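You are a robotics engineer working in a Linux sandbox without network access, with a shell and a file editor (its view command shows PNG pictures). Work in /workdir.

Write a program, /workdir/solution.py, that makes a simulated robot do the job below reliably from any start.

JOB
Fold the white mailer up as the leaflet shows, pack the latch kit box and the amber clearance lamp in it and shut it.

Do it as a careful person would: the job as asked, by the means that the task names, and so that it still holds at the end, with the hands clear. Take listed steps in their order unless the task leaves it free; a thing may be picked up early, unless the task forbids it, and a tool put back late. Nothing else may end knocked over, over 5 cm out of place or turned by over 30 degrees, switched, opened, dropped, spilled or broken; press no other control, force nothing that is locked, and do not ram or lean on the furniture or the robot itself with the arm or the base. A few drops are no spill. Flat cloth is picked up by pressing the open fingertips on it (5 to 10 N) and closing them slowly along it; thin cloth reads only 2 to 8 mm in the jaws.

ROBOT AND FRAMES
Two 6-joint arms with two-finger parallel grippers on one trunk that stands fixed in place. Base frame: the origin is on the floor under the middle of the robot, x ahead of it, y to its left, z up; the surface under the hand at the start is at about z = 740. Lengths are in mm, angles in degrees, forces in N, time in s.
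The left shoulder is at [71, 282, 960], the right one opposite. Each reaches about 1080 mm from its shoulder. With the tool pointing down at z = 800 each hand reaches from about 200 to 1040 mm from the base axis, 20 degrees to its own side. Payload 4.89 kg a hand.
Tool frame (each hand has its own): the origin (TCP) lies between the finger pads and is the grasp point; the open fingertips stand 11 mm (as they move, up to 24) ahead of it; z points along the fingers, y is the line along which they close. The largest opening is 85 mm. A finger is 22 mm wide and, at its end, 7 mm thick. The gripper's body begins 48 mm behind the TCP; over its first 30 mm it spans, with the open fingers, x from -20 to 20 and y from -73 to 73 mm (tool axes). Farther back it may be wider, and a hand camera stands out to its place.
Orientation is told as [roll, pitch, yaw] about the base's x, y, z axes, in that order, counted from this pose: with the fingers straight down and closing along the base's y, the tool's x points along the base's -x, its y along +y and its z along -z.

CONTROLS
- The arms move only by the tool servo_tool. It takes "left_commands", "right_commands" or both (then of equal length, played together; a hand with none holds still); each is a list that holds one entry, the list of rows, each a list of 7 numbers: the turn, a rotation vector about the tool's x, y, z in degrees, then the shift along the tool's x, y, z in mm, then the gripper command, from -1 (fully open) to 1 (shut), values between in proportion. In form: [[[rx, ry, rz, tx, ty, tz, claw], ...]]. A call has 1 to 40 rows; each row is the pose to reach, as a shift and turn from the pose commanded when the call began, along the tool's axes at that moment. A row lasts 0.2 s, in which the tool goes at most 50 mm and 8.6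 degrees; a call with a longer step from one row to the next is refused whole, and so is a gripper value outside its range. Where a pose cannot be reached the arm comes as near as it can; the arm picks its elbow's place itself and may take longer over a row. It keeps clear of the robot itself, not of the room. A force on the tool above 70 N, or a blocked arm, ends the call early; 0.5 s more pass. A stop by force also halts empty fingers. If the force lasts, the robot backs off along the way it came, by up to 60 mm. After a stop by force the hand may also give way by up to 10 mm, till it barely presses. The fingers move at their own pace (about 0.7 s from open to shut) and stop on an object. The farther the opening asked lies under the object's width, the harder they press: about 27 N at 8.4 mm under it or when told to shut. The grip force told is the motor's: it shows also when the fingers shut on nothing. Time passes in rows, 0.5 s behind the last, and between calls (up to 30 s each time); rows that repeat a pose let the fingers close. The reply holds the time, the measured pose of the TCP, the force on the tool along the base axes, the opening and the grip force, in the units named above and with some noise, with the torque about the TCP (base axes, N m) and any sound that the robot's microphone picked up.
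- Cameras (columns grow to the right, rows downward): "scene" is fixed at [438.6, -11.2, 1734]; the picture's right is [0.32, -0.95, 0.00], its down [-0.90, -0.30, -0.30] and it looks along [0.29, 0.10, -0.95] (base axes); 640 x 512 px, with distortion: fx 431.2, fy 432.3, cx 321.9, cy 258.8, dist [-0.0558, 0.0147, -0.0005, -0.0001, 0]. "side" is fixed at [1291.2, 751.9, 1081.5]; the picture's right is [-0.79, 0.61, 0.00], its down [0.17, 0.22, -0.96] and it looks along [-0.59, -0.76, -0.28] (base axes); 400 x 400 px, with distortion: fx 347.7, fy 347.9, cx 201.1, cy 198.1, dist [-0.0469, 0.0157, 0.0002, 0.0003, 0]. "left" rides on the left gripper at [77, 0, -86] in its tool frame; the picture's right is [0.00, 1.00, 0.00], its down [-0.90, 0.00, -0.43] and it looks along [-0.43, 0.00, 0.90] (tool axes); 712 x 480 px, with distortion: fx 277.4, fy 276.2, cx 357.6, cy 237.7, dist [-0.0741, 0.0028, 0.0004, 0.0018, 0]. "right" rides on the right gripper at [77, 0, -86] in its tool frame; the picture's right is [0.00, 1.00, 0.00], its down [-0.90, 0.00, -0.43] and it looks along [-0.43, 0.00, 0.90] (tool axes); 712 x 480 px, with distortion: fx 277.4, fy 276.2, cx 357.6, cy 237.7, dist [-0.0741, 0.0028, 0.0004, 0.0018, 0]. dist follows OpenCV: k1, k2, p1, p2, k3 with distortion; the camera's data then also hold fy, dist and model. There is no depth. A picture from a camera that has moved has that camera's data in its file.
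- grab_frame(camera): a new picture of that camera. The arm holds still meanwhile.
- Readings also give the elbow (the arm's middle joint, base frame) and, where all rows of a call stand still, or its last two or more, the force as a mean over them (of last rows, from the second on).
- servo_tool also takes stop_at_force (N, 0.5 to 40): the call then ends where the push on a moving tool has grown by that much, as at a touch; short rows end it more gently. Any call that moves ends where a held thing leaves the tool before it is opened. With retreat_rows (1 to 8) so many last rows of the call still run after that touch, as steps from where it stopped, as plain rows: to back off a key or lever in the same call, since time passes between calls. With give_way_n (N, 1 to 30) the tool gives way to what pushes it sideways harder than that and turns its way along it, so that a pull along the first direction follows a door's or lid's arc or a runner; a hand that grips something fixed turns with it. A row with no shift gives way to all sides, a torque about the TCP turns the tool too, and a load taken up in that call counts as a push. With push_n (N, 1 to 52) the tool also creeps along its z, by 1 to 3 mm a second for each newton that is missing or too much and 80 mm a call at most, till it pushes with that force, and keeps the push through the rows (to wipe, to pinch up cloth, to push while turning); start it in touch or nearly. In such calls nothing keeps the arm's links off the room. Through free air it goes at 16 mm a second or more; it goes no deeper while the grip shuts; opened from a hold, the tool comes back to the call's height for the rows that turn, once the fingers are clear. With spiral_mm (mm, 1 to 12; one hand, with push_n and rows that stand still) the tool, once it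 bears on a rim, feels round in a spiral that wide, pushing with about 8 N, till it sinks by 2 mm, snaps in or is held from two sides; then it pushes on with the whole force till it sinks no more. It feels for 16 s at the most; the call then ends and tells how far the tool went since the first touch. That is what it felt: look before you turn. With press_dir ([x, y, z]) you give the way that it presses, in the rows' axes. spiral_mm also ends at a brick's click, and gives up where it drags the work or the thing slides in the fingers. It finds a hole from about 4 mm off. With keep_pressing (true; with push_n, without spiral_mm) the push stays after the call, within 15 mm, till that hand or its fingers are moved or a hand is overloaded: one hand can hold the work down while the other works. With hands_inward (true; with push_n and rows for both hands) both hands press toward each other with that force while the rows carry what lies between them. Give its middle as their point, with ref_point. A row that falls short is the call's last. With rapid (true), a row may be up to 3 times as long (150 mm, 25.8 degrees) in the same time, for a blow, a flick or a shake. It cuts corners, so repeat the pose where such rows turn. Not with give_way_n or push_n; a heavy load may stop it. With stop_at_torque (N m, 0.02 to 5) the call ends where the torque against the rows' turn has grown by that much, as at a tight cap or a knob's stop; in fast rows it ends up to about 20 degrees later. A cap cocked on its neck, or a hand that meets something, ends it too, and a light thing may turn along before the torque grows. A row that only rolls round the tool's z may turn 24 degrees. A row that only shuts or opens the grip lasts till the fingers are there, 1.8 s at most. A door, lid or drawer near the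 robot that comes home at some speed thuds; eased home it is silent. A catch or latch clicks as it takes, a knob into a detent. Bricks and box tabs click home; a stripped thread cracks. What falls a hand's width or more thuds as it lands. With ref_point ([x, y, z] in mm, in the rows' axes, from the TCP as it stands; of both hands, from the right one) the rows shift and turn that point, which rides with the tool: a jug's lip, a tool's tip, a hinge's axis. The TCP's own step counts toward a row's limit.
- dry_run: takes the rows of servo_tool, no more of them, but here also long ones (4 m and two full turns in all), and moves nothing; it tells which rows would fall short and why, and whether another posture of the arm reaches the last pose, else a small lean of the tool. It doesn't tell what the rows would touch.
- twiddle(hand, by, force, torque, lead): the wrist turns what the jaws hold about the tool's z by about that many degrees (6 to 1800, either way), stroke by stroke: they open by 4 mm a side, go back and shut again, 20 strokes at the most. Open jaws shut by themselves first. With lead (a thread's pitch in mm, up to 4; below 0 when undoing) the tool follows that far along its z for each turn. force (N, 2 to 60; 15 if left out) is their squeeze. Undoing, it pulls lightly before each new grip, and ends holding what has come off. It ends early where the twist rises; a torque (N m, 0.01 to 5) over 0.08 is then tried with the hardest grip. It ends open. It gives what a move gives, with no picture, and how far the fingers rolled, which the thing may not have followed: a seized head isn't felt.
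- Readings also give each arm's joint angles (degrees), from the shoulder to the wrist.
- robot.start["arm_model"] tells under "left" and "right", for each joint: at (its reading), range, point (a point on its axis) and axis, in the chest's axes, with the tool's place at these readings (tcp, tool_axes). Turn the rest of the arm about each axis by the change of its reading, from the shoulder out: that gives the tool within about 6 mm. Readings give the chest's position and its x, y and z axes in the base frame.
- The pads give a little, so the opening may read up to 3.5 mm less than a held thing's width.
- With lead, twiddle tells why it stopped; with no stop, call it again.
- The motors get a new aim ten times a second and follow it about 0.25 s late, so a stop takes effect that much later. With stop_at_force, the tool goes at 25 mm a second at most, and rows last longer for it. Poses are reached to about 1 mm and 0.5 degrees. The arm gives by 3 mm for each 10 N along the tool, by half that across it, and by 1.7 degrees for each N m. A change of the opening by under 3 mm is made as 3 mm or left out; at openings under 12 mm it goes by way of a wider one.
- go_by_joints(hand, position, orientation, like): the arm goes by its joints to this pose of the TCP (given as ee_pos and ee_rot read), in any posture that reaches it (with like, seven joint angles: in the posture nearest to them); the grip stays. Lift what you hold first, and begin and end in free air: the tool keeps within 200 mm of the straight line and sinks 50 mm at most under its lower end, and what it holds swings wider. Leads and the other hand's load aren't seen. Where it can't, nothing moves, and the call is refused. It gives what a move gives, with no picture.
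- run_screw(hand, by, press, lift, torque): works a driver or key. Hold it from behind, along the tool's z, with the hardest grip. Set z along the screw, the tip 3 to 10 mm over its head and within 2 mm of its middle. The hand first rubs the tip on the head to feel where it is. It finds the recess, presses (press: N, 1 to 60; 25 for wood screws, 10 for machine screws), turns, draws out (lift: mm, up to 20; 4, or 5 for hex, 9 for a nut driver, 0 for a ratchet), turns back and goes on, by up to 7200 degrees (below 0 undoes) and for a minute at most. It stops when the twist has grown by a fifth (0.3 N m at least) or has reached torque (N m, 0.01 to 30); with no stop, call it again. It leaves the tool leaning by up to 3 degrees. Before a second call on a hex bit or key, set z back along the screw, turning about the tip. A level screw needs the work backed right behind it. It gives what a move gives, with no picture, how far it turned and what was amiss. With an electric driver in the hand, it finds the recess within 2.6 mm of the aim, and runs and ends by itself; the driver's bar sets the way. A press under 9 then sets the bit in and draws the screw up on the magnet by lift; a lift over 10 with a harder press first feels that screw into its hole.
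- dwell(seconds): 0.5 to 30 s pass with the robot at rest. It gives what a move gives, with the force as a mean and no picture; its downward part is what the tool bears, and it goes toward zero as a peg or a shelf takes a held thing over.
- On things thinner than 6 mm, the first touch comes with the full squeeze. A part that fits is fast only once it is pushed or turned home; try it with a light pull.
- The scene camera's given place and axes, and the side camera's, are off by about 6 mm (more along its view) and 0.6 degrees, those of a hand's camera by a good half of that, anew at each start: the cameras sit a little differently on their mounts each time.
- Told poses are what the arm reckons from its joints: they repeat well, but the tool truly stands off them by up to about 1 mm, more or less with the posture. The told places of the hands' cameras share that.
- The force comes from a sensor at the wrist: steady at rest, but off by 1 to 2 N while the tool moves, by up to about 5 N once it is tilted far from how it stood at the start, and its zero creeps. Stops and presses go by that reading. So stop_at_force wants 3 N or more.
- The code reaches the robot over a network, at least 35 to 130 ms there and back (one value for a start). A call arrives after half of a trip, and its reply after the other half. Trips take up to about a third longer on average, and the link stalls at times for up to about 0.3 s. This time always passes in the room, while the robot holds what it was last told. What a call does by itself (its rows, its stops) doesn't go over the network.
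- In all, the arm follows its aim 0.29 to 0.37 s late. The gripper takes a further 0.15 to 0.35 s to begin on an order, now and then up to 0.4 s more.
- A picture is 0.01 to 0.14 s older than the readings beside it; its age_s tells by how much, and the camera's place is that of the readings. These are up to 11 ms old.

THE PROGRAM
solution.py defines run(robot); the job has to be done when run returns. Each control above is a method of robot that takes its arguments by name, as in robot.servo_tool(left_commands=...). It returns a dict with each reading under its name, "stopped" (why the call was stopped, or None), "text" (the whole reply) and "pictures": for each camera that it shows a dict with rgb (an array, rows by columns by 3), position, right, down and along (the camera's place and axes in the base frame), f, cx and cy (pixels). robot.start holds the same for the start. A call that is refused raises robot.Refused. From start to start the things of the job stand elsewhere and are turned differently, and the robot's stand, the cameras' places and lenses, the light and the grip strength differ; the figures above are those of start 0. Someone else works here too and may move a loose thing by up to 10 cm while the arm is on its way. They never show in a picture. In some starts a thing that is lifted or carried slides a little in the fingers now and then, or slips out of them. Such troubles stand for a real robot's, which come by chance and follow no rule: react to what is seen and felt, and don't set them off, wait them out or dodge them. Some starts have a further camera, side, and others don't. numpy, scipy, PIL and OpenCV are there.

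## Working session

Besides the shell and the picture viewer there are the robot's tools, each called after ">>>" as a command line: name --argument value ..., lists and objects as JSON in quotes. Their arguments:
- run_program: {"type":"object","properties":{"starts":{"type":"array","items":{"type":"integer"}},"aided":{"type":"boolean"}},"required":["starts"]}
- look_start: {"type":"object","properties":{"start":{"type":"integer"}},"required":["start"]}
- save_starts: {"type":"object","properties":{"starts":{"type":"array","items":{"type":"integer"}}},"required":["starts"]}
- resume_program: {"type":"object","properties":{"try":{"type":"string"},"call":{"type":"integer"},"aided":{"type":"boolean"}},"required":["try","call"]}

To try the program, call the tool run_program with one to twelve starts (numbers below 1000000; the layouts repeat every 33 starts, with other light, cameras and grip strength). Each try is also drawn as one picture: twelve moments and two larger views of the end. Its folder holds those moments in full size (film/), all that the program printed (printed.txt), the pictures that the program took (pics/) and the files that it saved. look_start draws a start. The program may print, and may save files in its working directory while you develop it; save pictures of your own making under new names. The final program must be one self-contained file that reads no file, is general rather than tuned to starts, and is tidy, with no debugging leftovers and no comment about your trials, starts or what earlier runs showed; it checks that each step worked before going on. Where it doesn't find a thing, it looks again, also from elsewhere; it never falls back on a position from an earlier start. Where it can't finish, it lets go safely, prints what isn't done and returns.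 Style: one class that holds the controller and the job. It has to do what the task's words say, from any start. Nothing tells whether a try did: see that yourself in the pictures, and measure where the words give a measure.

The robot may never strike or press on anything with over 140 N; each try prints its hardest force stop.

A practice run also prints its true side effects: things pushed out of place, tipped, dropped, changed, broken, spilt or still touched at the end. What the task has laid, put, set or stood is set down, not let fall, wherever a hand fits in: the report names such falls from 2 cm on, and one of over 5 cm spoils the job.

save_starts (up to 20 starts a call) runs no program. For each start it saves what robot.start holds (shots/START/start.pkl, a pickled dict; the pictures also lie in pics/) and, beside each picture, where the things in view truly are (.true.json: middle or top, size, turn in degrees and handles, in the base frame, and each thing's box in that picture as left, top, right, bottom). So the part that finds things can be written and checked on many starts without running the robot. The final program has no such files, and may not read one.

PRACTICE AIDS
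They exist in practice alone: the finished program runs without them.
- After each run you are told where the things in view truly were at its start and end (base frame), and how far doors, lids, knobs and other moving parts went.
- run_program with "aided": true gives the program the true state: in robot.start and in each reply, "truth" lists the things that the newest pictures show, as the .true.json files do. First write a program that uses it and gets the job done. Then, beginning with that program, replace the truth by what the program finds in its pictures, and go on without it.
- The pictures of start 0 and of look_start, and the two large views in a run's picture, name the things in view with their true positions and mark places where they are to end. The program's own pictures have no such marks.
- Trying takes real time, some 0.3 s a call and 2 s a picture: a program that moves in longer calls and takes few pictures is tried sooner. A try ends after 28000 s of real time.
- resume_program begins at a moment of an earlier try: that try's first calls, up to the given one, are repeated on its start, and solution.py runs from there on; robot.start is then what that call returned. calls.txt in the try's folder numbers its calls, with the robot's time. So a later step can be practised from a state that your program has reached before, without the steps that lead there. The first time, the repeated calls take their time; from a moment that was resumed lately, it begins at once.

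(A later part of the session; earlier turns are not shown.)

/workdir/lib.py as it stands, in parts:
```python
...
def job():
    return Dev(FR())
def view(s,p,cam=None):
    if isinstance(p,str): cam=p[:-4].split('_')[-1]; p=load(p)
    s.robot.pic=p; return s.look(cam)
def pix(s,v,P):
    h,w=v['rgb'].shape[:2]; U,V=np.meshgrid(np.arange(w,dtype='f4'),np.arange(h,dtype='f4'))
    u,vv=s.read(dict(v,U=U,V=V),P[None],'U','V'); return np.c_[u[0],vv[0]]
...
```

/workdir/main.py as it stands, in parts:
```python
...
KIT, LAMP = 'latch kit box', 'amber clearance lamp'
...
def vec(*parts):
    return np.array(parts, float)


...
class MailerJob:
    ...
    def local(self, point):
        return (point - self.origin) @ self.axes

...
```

```bash
cd /workdir; for s in 20 22; do head -14 runs/047_start$s/printed.txt | cut -c1-200; echo; done; cat > brief.sh <<'E'
#!/bin/bash
# brief.sh dir: the unusual lines of a run
grep -v -E '^   (over|held|edge|arc|pressed|dragged|top|open|down|outer|in|low|pinched|grip) [lr-]|left the tool|^   edge|^   scan .*lead [1-9][0-9]' $1/printed.txt | cut -c1-${2:-150}
E
chmod +x brief.sh; ./brief.sh runs/047_start35 | head -90
```

```text
== choose a place #0 t=0
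   fit [725.6 115.7] -189.3 moved [ 0.3  0.4 -0.3] n 375/0 sd 0.38 
   goal (array([645.,  15., 740.]), -105.0) [0. 0. 0. 0. 0. 0. 0. 0.]
== lay the lamp aside #2 t=3
   seen amber clearance lamp (array([181.5, 278. ]), np.float64(41.6)) true (array([178.6, 274.2,   9. ]), np.float64(41.3), 0)
   seen amber clearance lamp (array([182.2, 278.5]), np.float64(42.0)) true (array([178.6, 274.2,   9. ]), np.float64(41.3), 0)
   grip l [ 330.7 -314.6  260.1] F[ 0.2 -0.4 -0.5] g0.0 r [181.7 278.7   6.9] F[-0.1 -0.3  0.6] g35.9 
   down l [ 330.7 -314.6  260. ] F[ 0.2 -0.5 -0.3] g0.0 r [283.4 260.4   6.9] F[0.2 0.5 0. ] g35.9 
   ** left hand out of reach, approached as far as the arm can: row 15 (row 15: joint 3 at its end (1 is at the shoulder); short by 34.0 mm and 5.0 degrees)
Trouble: a pose is out of reach
   at play:214 < both:239 < find:571 < clear_lamp:611 < attempt:1048
   trouble l [-134.4  -68.8  263.9] F[-0.  -0.5  0.6] g75.3 r [231.6  48.1 263.8] F[ 0.   0.5 -0.1] g75.6 
   ** left hand out of reach, approached as far as the arm can: row 1 (row 1: joint 3 at its end (1 is at the shoulder); short by 36.0 mm and 0.0 degrees)
Trouble while backing off: a pose is out of reach

== choose a place #0 t=0
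   fit [806.1 165.5] -145.0 moved [-1.  -1.1 -1. ] n 381/0 sd 0.31 
   goal (array([655., -10., 740.]), -105.0) [0.  0.  0.  0.  0.  0.6 0.  0. ]
== lay the lamp aside #2 t=3
   seen amber clearance lamp (array([284.6,  50.6]), np.float64(6.3)) true (array([294. ,  41.3,   9. ]), np.float64(7.0), 0)
   seen amber clearance lamp (array([284.6,  50.6]), np.float64(6.3)) true (array([294. ,  41.3,   9. ]), np.float64(7.0), 0)
   seen amber clearance lamp (array([284.6,  50.6]), np.float64(6.3)) true (array([294. ,  41.3,   9. ]), np.float64(7.0), 0)
   seen amber clearance lamp (array([284.6,  50.6]), np.float64(6.3)) true (array([294. ,  41.3,   9. ]), np.float64(7.0), 0)
Trouble: the amber clearance lamp is not seen well enough
   at pick:883 < clear_lamp:608 < attempt:1048
   trouble l [ 111.5 -462.   260.2] F[-0.2  0.2 -0.1] g0.0 r [645.2 213.6 259.7] F[-0.3 -0.3  0. ] g0.0 
   ** left hand out of reach, approached as far as the arm can: row 23 (row 23: joint 3 at its end (1 is at the shoulder); short by 3.0 mm and 6.0 degrees)
Trouble while backing off: a pose is out of reach
  FAILED clear_lamp ()

== choose a place #0 t=0
   fit [743.8 249.9] -131.7 moved [ 0.1 -2.9  0.3] n 383/0 sd 0.26 ERR [-6.8 -7.5] -0.6
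   goal (array([620.,  25., 740.]), -105.0) [0. 0. 0. 0. 0. 3. 0. 0.]
== lay the lamp aside #2 t=3
   seen amber clearance lamp (array([384.3,  98. ]), np.float64(166.6)) true (array([385.1,  98.3,   9. ]), np.float64(166.7), 0)
   seen amber clearance lamp (array([384. ,  97.8]), np.float64(166.4)) true (array([385.1,  98.3,   9. ]), np.float64(166.7), 0)
   ** left hand out of reach, approached as far as the arm can: row 13 (row 13: joint 3 at its end (1 is at the shoulder); short by 19.0 mm and 2.0 de
Trouble: a pose is out of reach
   at play:214 < both:239 < find:571 < clear_lamp:611 < attempt:1048
   trouble l [-218.6  -34.5  261. ] F[ 0.3  1.  -0.4] g85.2 r [229.7 -20.4 259.1] F[ 0.2 -0.2  0.7] g85.2 
   ** left hand out of reach, approached as far as the arm can: row 1 (row 1: joint 3 at its end (1 is at the shoulder); short by 37.0 mm and 0.0 degr
Trouble while backing off: a pose is out of reach
  FAILED clear_lamp ()
   ** left hand out of reach, approached as far as the arm can: row 10 (row 10: joint 3 at its end (1 is at the shoulder); short by 20.0 mm and 2.0 de
Trouble: a pose is out of reach
   at play:214 < both:239 < find:571 < clear_lamp:607 < attempt:1048
   trouble l [-156.7  -56.   368. ] F[-0.1  2.2 -1.3] g65.2 r [338.   23.5 265.8] F[0.8 0.2 0.6] g66.0 
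   ** left hand out of reach, approached as far as the arm can: row 1 (row 1: joint 3 at its end (1 is at the shoulder); short by 41.0 mm and 0.0 degr
Trouble while backing off: a pose is out of reach
  FAILED clear_lamp ()
== lay the blank ready #36 t=46
   fit [743.8 249.9] -131.7 moved [ 0.2 -0.3 -0. ] n 383/0 sd 0.26 
   drag [250.3  57.2   0. ] 26.7
Trouble: the fingers do not reach the mailer
   at slide:635 < attempt:1048
   trouble l [-182.1 -118.9  188.6] F[-0.5  1.7 -0.8] g0.0 r [197.9 139.9   8.7] F[-0.3  0.4  0.7] g0.0 
  FAILED slide ()
   fit [743.8 249.9] -131.7 moved [ 0.3 -0.4  0. ] n 383/0 sd 0.26 ERR [-6.8 -7.5] -0.6
   drag [250.2  57.2   0. ] 26.7
   fit [638.7  87. ] -115.9 moved [0.2 1.5 0.9] n 382/0 sd 0.31 
   drag [64.  10.2  0. ] 10.9
   fit [623.8  32. ] -105.9 moved [0.3 0.  0.9] n 383/0 sd 0.34 ERR [-10.3  -7.2] -0.7
   drag [ 7.7 -1.7  0. ] 0.9
== check the cameras #106 t=177
   fit [623.8  32. ] -105.9 moved [ 0.   1.2 -0. ] n 383/0 sd 0.33 ERR [-10.3  -7.2] -0.7
   fit [627.1  20.1] -105.1 moved [10.6  6.4  0.8] n 2243/3 sd 0.14 ERR [ 0.2 -0.6] 0.1
   mounts [0.36, -1.34, 1.31, -0.05, 0.09, -0.34] [-0.24, -2.51, -1.83, -0.18, -0.24, -0.51] [3.48, -1.15, -2.45, 0.4, -0.45, -0.74] 739.3594556642942
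== raise the back wall #117 t=191
Trouble: the finger does not find the edge of the card
   at break_crease:667 < raise_back_wall:696 < attempt:1048
   trouble l [ -33.3 -112.5    2.4] F[-1.4 -2.5  5.4] g0.0 r [40.3 87.8  9.2] F[ 0.4 -3.4 24.4] g0.0 
   fit [627.3  19.7] -105.1 moved [-2.5  2.4  0. ] n 382/0 sd 0.27 ERR [ 0.6 -0.8] 0.2
  FAILED raise_back_wall ()
== bend the front wall #215 t=375
   fit [631.4  19.3] -103.8 moved [-1.4  3.8  0.9] n 375/1 sd 0.27 ERR [-0. -1.] 0.0
== raise the front wall #249 t=431
   fit [634.   18.7] -103.0 moved [-0.5  3.1  0.7] n 448/0 sd 0.23 ERR [ 0.5 -0.7] 0.1
== fold the right back ear #274 t=484
== fold the right front ear #282 t=509
== fold the left back ear #290 t=531
== fold the left front ear #315 t=579
   scan left front ear: 82.5 lead 6 true 86.8 
== square the front wall #323 t=601
== square the back wall #328 t=610
== bend the left wall #333 t=622
== lock the left wall #352 t=649
   under l [-205.1  -20.5    7.9] F[-1.1 -1.2  2.4] g0.0 r [ 90.4 -17.9   2.2] F[ 2.4 -1.6 27.3] g74.0 
   shut l [-90.7 -20.5  31.8] F[-2.1  0.7 -2.2] g9.2 r [ 89.4 -17.1   1.6] F[ 4.  -2.9 32.9] g75.2 
   ** heard: click, click
   home l [-84.9 -19.5  63.4] F[ 0.7 -2.5 24. ] g0.0 r [ 89.5 -17.1   1.6] F[ 3.5 -1.5 31.4] g74.8 
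== bend the right wall #385 t=714
== lock the right wall #416 t=757
   under l [-97.4 -13.7  63.1] F[-2.   0.5  5.2] g50.0 r [226.5 -21.2   7. ] F[-1.8 -0.2  1.7] g0.0 
   under l [-96.8 -12.9  62.3] F[-3.4 -2.9 29.6] g52.4 r [206.6 -19.9   7.8] F[-0.7  0.4  1.7] g0.0 
   shut l [-96.3 -12.5  61.7] F[-1.8 -2.2 29. ] g52.4 r [ 90.2 -20.5  31.2] F[-1.7  1.5 -1. ] g9.2 
   ** heard: click, click
   home l [-96.2 -12.5  61.8] F[-1.5 -1.2 28.1] g52.4 r [ 85.2 -20.1  66. ] F[ 1.2 -2.1 23.5] g0.0 
   fit [639.7  21.1] -103.5 moved [-0.5  2.3 -0. ] n 352/9 sd 0.38 ERR [-1.  -0.2] 0.4
== pack the latch kit box #451 t=833
   seen latch kit box (array([-395. ,  257.6]), np.float64(173.7)) true (array([-397.9,  258.4,    9.6]), np.float64(173.4), 0)
   seen latch kit box (array([-18. ,  -8.2]), np.float64(90.0)) true (array([-18.7, -13.3,  95.6]), np.float64(90.5), 0)
   seen latch kit box (array([-41.5,   2.5]), np.float64(90.0)) true (array([-42.4,  -0.5,  12.6]), np.float64(90.5), 0)
== pack the amber clearance lamp #479 t=879
   seen amber clearance lamp (array([ 165.1, -230.6]), np.float64(149.0)) true (array([ 163.9, -229.6,    9.6]), np.float64(150.5), 0)
   seen amber clearance lamp (array([ 23.4, -13.9]), np.float64(90.0)) true (array([ 23.4, -16.2,  93.6]), np.float64(90.3), 0)
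   seen amber clearance lamp (array([24.5,  1. ]), np.float64(90.0)) true (array([23.1,  2.2, 12.6]), np.float64(90.3), 0)
== fold the right wing #502 t=910
== fold the left wing #526 t=950
== fold the tuck flap #551 t=996
== shut the lid #562 t=1030
The mailer is folded, packed and shut.
```

```bash
cd /workdir; ./brief.sh runs/047_start29 | grep -v '^==' | head -50; python3 - <<'E'
import cv2,glob,numpy as np
a=sorted(glob.glob('/workdir/runs/047_start20/pics/*scene.png')); b=sorted(glob.glob('/workdir/runs/047_start22/pics/*left.png')); c=sorted(glob.glob('/workdir/runs/047_start22/pics/*right.png'))
print(a[:6],c[:4])
ims=[cv2.imread(a[3])[:480],cv2.imread(c[2])]
cv2.imwrite('/workdir/v/a.png',np.hstack(ims))
E
```

```text
   fit [719.  229.3] -121.1 moved [-1.6  0.3 -1.1] n 381/0 sd 0.24 ERR [-7.   5.4] 0.2
   goal (array([595.,  55., 740.]), -105.0) [0.  0.  0.  0.  0.  1.4 0.  0. ]
   seen amber clearance lamp (array([286.3, -52.7]), np.float64(171.9)) true (array([293., -59.,   9.]), np.float64(171.1), 0)
Trouble: the amber clearance lamp is not between the fingers
   at pick:891 < clear_lamp:608 < attempt:1048
   trouble l [ -75.2 -360.1  260.1] F[0.2 0.3 0.2] g0.0 r [285.4 -52.9   6.4] F[ 1.1 -0.3 -0.5] g24.5 
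  FAILED clear_lamp ()
   seen amber clearance lamp (array([339.6, -51. ]), np.float64(170.1)) true (array([345.5, -58.8,   9. ]), np.float64(169.1), 0)
   fit [719.  229.3] -121.1 moved [ 1.4 -1.4  0. ] n 381/0 sd 0.24 ERR [-7.   5.4] 0.2
   drag [213.3 -16.    0. ] 16.1
   fit [615.2  76.3] -102.2 moved [2.2 0.2 0.9] n 380/0 sd 0.27 ERR [-4.1  8.3] 0.4
   drag [ 25.  -15.2  -0. ] -2.8
   fit [595.1  54.5] -105.3 moved [ 1.3 -1.6 -0.1] n 380/0 sd 0.28 ERR [-4.   8.4] 0.3
   drag [-0.4 -0.3  0. ] 0.3
   fit [595.2  54.6] -105.3 moved [ 0.7 -1.4  0. ] n 380/0 sd 0.28 ERR [-4.   8.4] 0.3
   fit [586.7  52.4] -105.8 moved [ 4.3 -7.6 -0.5] n 2247/2 sd 0.12 ERR [0.  0.8] -0.2
   mounts [3.09, 1.12, -0.19, 0.01, -0.23, -0.01] [1.92, 0.47, 2.9, 0.01, -0.41, -0.05] [1.24, -2.23, 0.55, 0.03, 0.31, 0.46] 739.8725268292342
   fit [590.9  52.2] -105.4 moved [-0.7  3.2  0.7] n 438/4 sd 0.26 ERR [0.3 0.7] 0.1
   fit [593.4  52.6] -104.6 moved [-0.4  2.9  0.7] n 544/0 sd 0.21 ERR [-0.3  0.5] -0.0
   scan left front ear: 82.5 lead 4 true 86.9 RFear=86/83
   under l [-206.8  -20.7    7.4] F[-4.1 -0.9 -1.2] g0.0 r [ 89.4 -18.7   2.4] F[ 2.2 -0.6 27.7] g72.8 
   shut l [-91.  -20.6  30.1] F[-2.8  0.8 -1.1] g9.3 r [ 89.2 -18.3   2.4] F[ 1.7 -0.3 28. ] g72.8 
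   ** heard: click, click
   home l [-86.  -20.5  65.5] F[ 0.7 -3.2 26.2] g0.0 r [ 89.5 -18.2   2.4] F[ 1.9  1.1 26.9] g72.5 
   fit [595.5  54.3] -104.8 moved [-1.1  0.5  0.1] n 534/9 sd 0.28 ERR [-1.7  1.1] 0.2
   under l [-97.3 -13.7  62.8] F[-3.4 -0.8 21.8] g50.8 r [205.9 -20.1   7.3] F[2.5 0.2 0.1] g0.0 
   shut l [-97.4 -13.3  62.6] F[-4.3 -0.5 20.6] g50.8 r [ 91.4 -20.   31.5] F[5.2 0.4 0.1] g9.3 
   ** heard: click, click
   home l [-97.5 -14.5  63.3] F[-4.7 -2.6 23.8] g43.7 r [ 84.4 -19.3  63.9] F[ 1.2 -3.3 25.2] g0.0 
   seen latch kit box (array([-481. ,  307.3]), np.float64(143.7)) true (array([-480. ,  307.1,    9.1]), np.float64(144.1), 0)
   seen latch kit box (array([-18.7, -18.3]), np.float64(90.0)) true (array([-17.6, -14.9,  89.1]), np.float64(90.1), 1)
   seen latch kit box (array([-42.5,  10. ]), np.float64(90.0)) true (array([-42.3,   7.4,  12.1]), np.float64(89.1), 0)
   seen amber clearance lamp (array([ 174.3, -210. ]), np.float64(156.8)) true (array([ 173.8, -209.8,    9.1]), np.float64(157.1), 0)
   seen amber clearance lamp (array([ 24.2, -13.8]), np.float64(90.0)) true (array([ 24.6, -15.1,  92.1]), np.float64(90.0), 0)
   seen amber clearance lamp (array([25.5,  2.5]), np.float64(90.0)) true (array([24. ,  2.3, 12.1]), np.float64(90.0), 0)
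   scan tuck flap: 20.0 lead -0 true 48.9 
The mailer is folded, packed and shut.
['/workdir/runs/047_start20/pics/000_scene.png', '/workdir/runs/047_start20/pics/002_scene.png', '/workdir/runs/047_start20/pics/003_scene.png', '/workdir/runs/047_start20/pics/004_scene.png', '/workdir/runs/047_start20/pics/025_scene.png', '/workdir/runs/047_start20/pics/027_scene.png'] ['/workdir/runs/047_start22/pics/000_right.png', '/workdir/runs/047_start22/pics/007_right.png', '/workdir/runs/047_start22/pics/013_right.png', '/workdir/runs/047_start22/pics/019_right.png']
```

View /workdir/v/a.png

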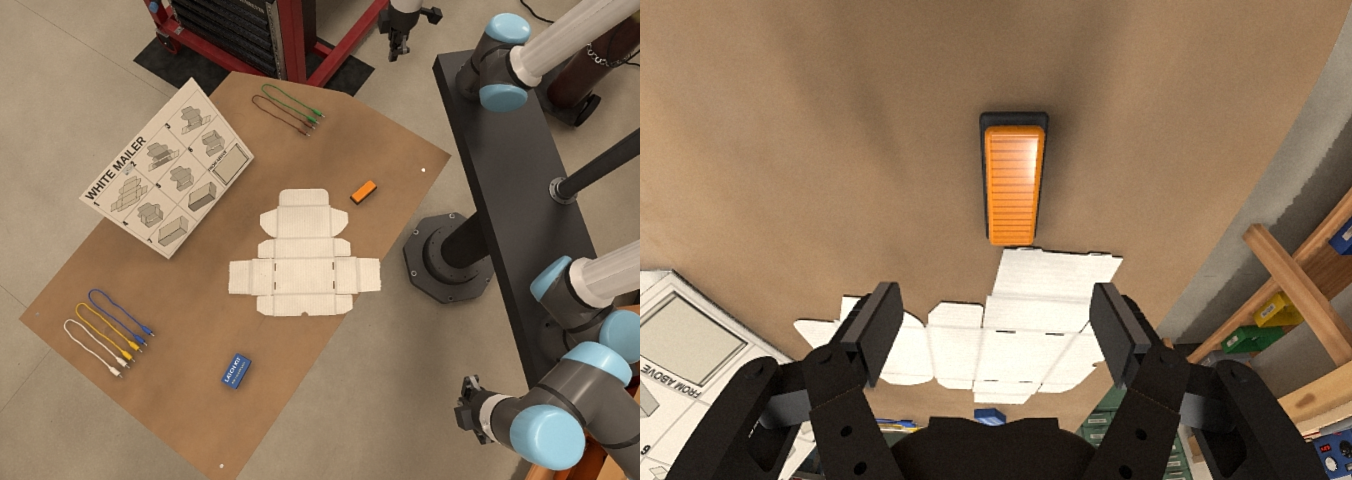

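```bash
cd /workdir; cat lib.py | head -40; ls runs/047_start20/pics | head -20; grep -n "scan.*inner" runs/047_start*/printed.txt | cut -c1-150; python3 - <<'E'
import cv2,glob,numpy as np,json
ims=[]
for f in ['runs/047_start20/pics/025_scene.png','runs/047_start20/pics/027_scene.png']+sorted(glob.glob('runs/047_start35/pics/*scene.png'))[4:7]:
    im=cv2.imread(f); b,g,r=cv2.split(im.astype('f4')+1); m=(b/r<0.25)&(r>150)&(g>60); 
    n,l,st,c=cv2.connectedComponentsWithStats(m.astype('u1')); k=1+st[1:,4].argmax(); x,y=c[k].astype(int)
    ims.append(cv2.resize(im[y-30:y+30,x-30:x+30],None,fx=4,fy=4,interpolation=cv2.INTER_NEAREST))
cv2.imwrite('v/a.png',np.hstack(ims))
E
```

```text
"""offline use of main.py's vision"""
import pickle,glob,json,numpy as np,cv2
from geo import load,start,truth
STATE=None;OFFSET=0;FIRST=LAST=None;LOOK=LENIENT=False;VERBOSE=True;TRIES=9
exec(open('/workdir/main.py').read()+open('/workdir/dev.py').read())
class FR:
    start=start(0); Refused=ValueError; _n=1
    def grab_frame(s,camera): return {'pictures':{camera:s.pic}}
def job():
    return Dev(FR())
def view(s,p,cam=None):
    if isinstance(p,str): cam=p[:-4].split('_')[-1]; p=load(p)
    s.robot.pic=p; return s.look(cam)
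def pix(s,v,P):
    h,w=v['rgb'].shape[:2]; U,V=np.meshgrid(np.arange(w,dtype='f4'),np.arange(h,dtype='f4'))
    u,vv=s.read(dict(v,U=U,V=V),P[None],'U','V'); return np.c_[u[0],vv[0]]
def draw(s,v,folds=None,reach=2,k=1.3):
    im=cv2.resize(np.ascontiguousarray(v['rgb'][:480,:,::-1]),None,fx=k,fy=k)
    found=s.match(v,folds or s.folds,reach)[0][1]
    read=s.read; every=[]
    s.read=lambda v,P,*m:(every.append(P[:,25]),read(v,P,*m))[1]; s.match(v,folds or s.folds,reach); del s.read
    for P,col in ((every[0] if every else [],(0,0,255)),(found,(0,255,0))):
      if len(P):
        for q in pix(s,v,P):
          if np.isfinite(q).all(): cv2.circle(im,tuple(np.int32((q+.5)*k*16-8)),16,col,-1,cv2.LINE_AA,4)
    c=np.zeros((int(480*k),int(712*k)+1,3),'u1'); c[:im.shape[0],:im.shape[1]]=im[:c.shape[0],:c.shape[1]]; return c
def sheet(ims,cols,f='/workdir/v/a.png'):
    ims=list(ims)
    while len(ims)%cols: ims.append(ims[0]*0)
    cv2.imwrite(f,np.vstack([np.hstack(ims[i:i+cols]) for i in range(0,len(ims),cols)]))
000_left.json
000_left.png
000_right.json
000_right.png
000_scene.json
000_scene.png
000_side.json
000_side.png
002_scene.json
002_scene.png
003_scene.json
003_scene.png
004_scene.json
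004_scene.png
007_right.json
007_right.png
011_right.json
011_right.png
025_scene.json
025_scene.png
runs/047_start29/printed.txt:72:   scan left inner wall: 22.5 lead 64 true 23.5 LFear=87/82
runs/047_start29/printed.txt:91:   scan right inner wall: 22.5 lead 67 true 22.2 RFear=86/83
runs/047_start35/printed.txt:92:   scan left inner wall: 22.5 lead 59 true 22.5 LFear=87/82
runs/047_start35/printed.txt:112:   scan right inner wall: 12.5 lead 10 true 3.9 RFear=86/82 RIwall=4/23
```

View /workdir/v/a.png

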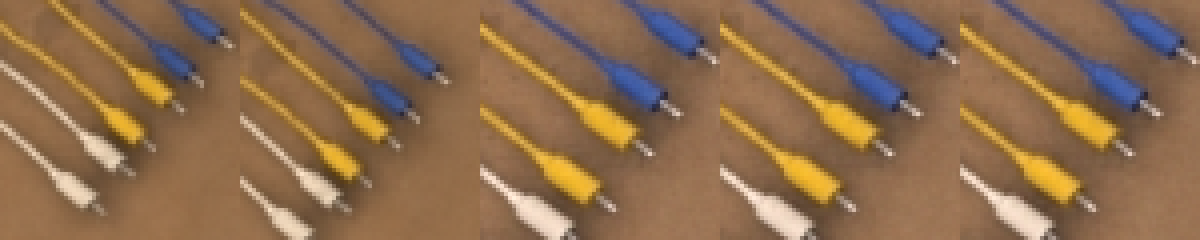

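```bash
cd /workdir; sed -n 105,118p runs/047_start35/printed.txt | cut -c1-170; cat > t3.py <<'E'
from lib import *
ims=[]
for f,p in [('runs/047_start20/pics/025_scene.png',(408,-92)),('runs/047_start20/pics/003_scene.png',(505,-126))]+[(f,(381,-88)) for f in sorted(glob.glob('runs/047_start35/pics/*scene.png'))[4:7]]:
    s=job(); v=view(s,f); x,y=pix(s,v,s.local(vec(*p,755))[None])[0].astype(int)
    im=v['rgb'][y-30:y+30,x-30:x+30,::-1]; m=(v[LAMP][y-30:y+30,x-30:x+30]*255).astype('u1')
    print(im[30,30],v['tint'][y,x],v['bright'][y,x])
    ims.append(cv2.resize(np.vstack([im,np.dstack([m]*3)]),None,fx=4,fy=4,interpolation=cv2.INTER_NEAREST))
cv2.imwrite('v/a.png',np.hstack(ims))
E
python3 t3.py
```

```text
   scan left outer wall: 87.0 lead 10 true None 
== bend the right wall #385 t=714
   !! stopped in row 3 (right hand): the held thing left the tool; the commanded pose is now the measured one
   held l [-97.7 -13.5  61.9] F[-1.5 -2.7 24.6] g51.6 
   edge 4.0 0.7
   edge l [-97.2 -13.4  61.9] F[-2.  -2.1 24.8] g51.6 r [234.4  -1.    1.1] F[9.2 0.6 1.2] g0.0 
   arc l [-97.1 -13.1  61.9] F[-2.3 -2.6 24.9] g51.6 r [199.1  -0.5  55.8] F[0.3 0.2 0. ] g0.0 
   scan right inner wall: 12.5 lead 10 true 3.9 RFear=86/82 RIwall=4/23
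== lock the right wall #416 t=757
   under l [-97.4 -13.7  63.1] F[-2.   0.5  5.2] g50.0 r [226.5 -21.2   7. ] F[-1.8 -0.2  1.7] g0.0 
   over l [-96.9 -13.2  62.3] F[-3.6 -3.3 29.8] g52.4 r [201.9 -21.2  53.2] F[ 2.2 -0.9  2.3] g0.0 
   under l [-96.8 -12.9  62.3] F[-3.4 -2.9 29.6] g52.4 r [206.6 -19.9   7.8] F[-0.7  0.4  1.7] g0.0 
   over l [-97.1 -12.9  62.2] F[-4.2 -2.7 29.5] g52.4 r [121.4 -20.2 112.8] F[-0.1  0.1  1.1] g0.0 
   outer l [-97.7 -12.7  62. ] F[-5.8 -2.9 29.4] g52.4 r [ 98.9 -20.1  56.2] F[ 0.2  0.7 -0.1] g0.0 
[ 26  74 132] 0.59005755 1.0172957
[ 57 100 152] 0.7202216 1.0398413
[ 81 109 147] 0.88581574 0.8626633
[ 79 109 149] 0.8646185 0.8711764
[29 33 38] 1.4322957 0.29576495
```

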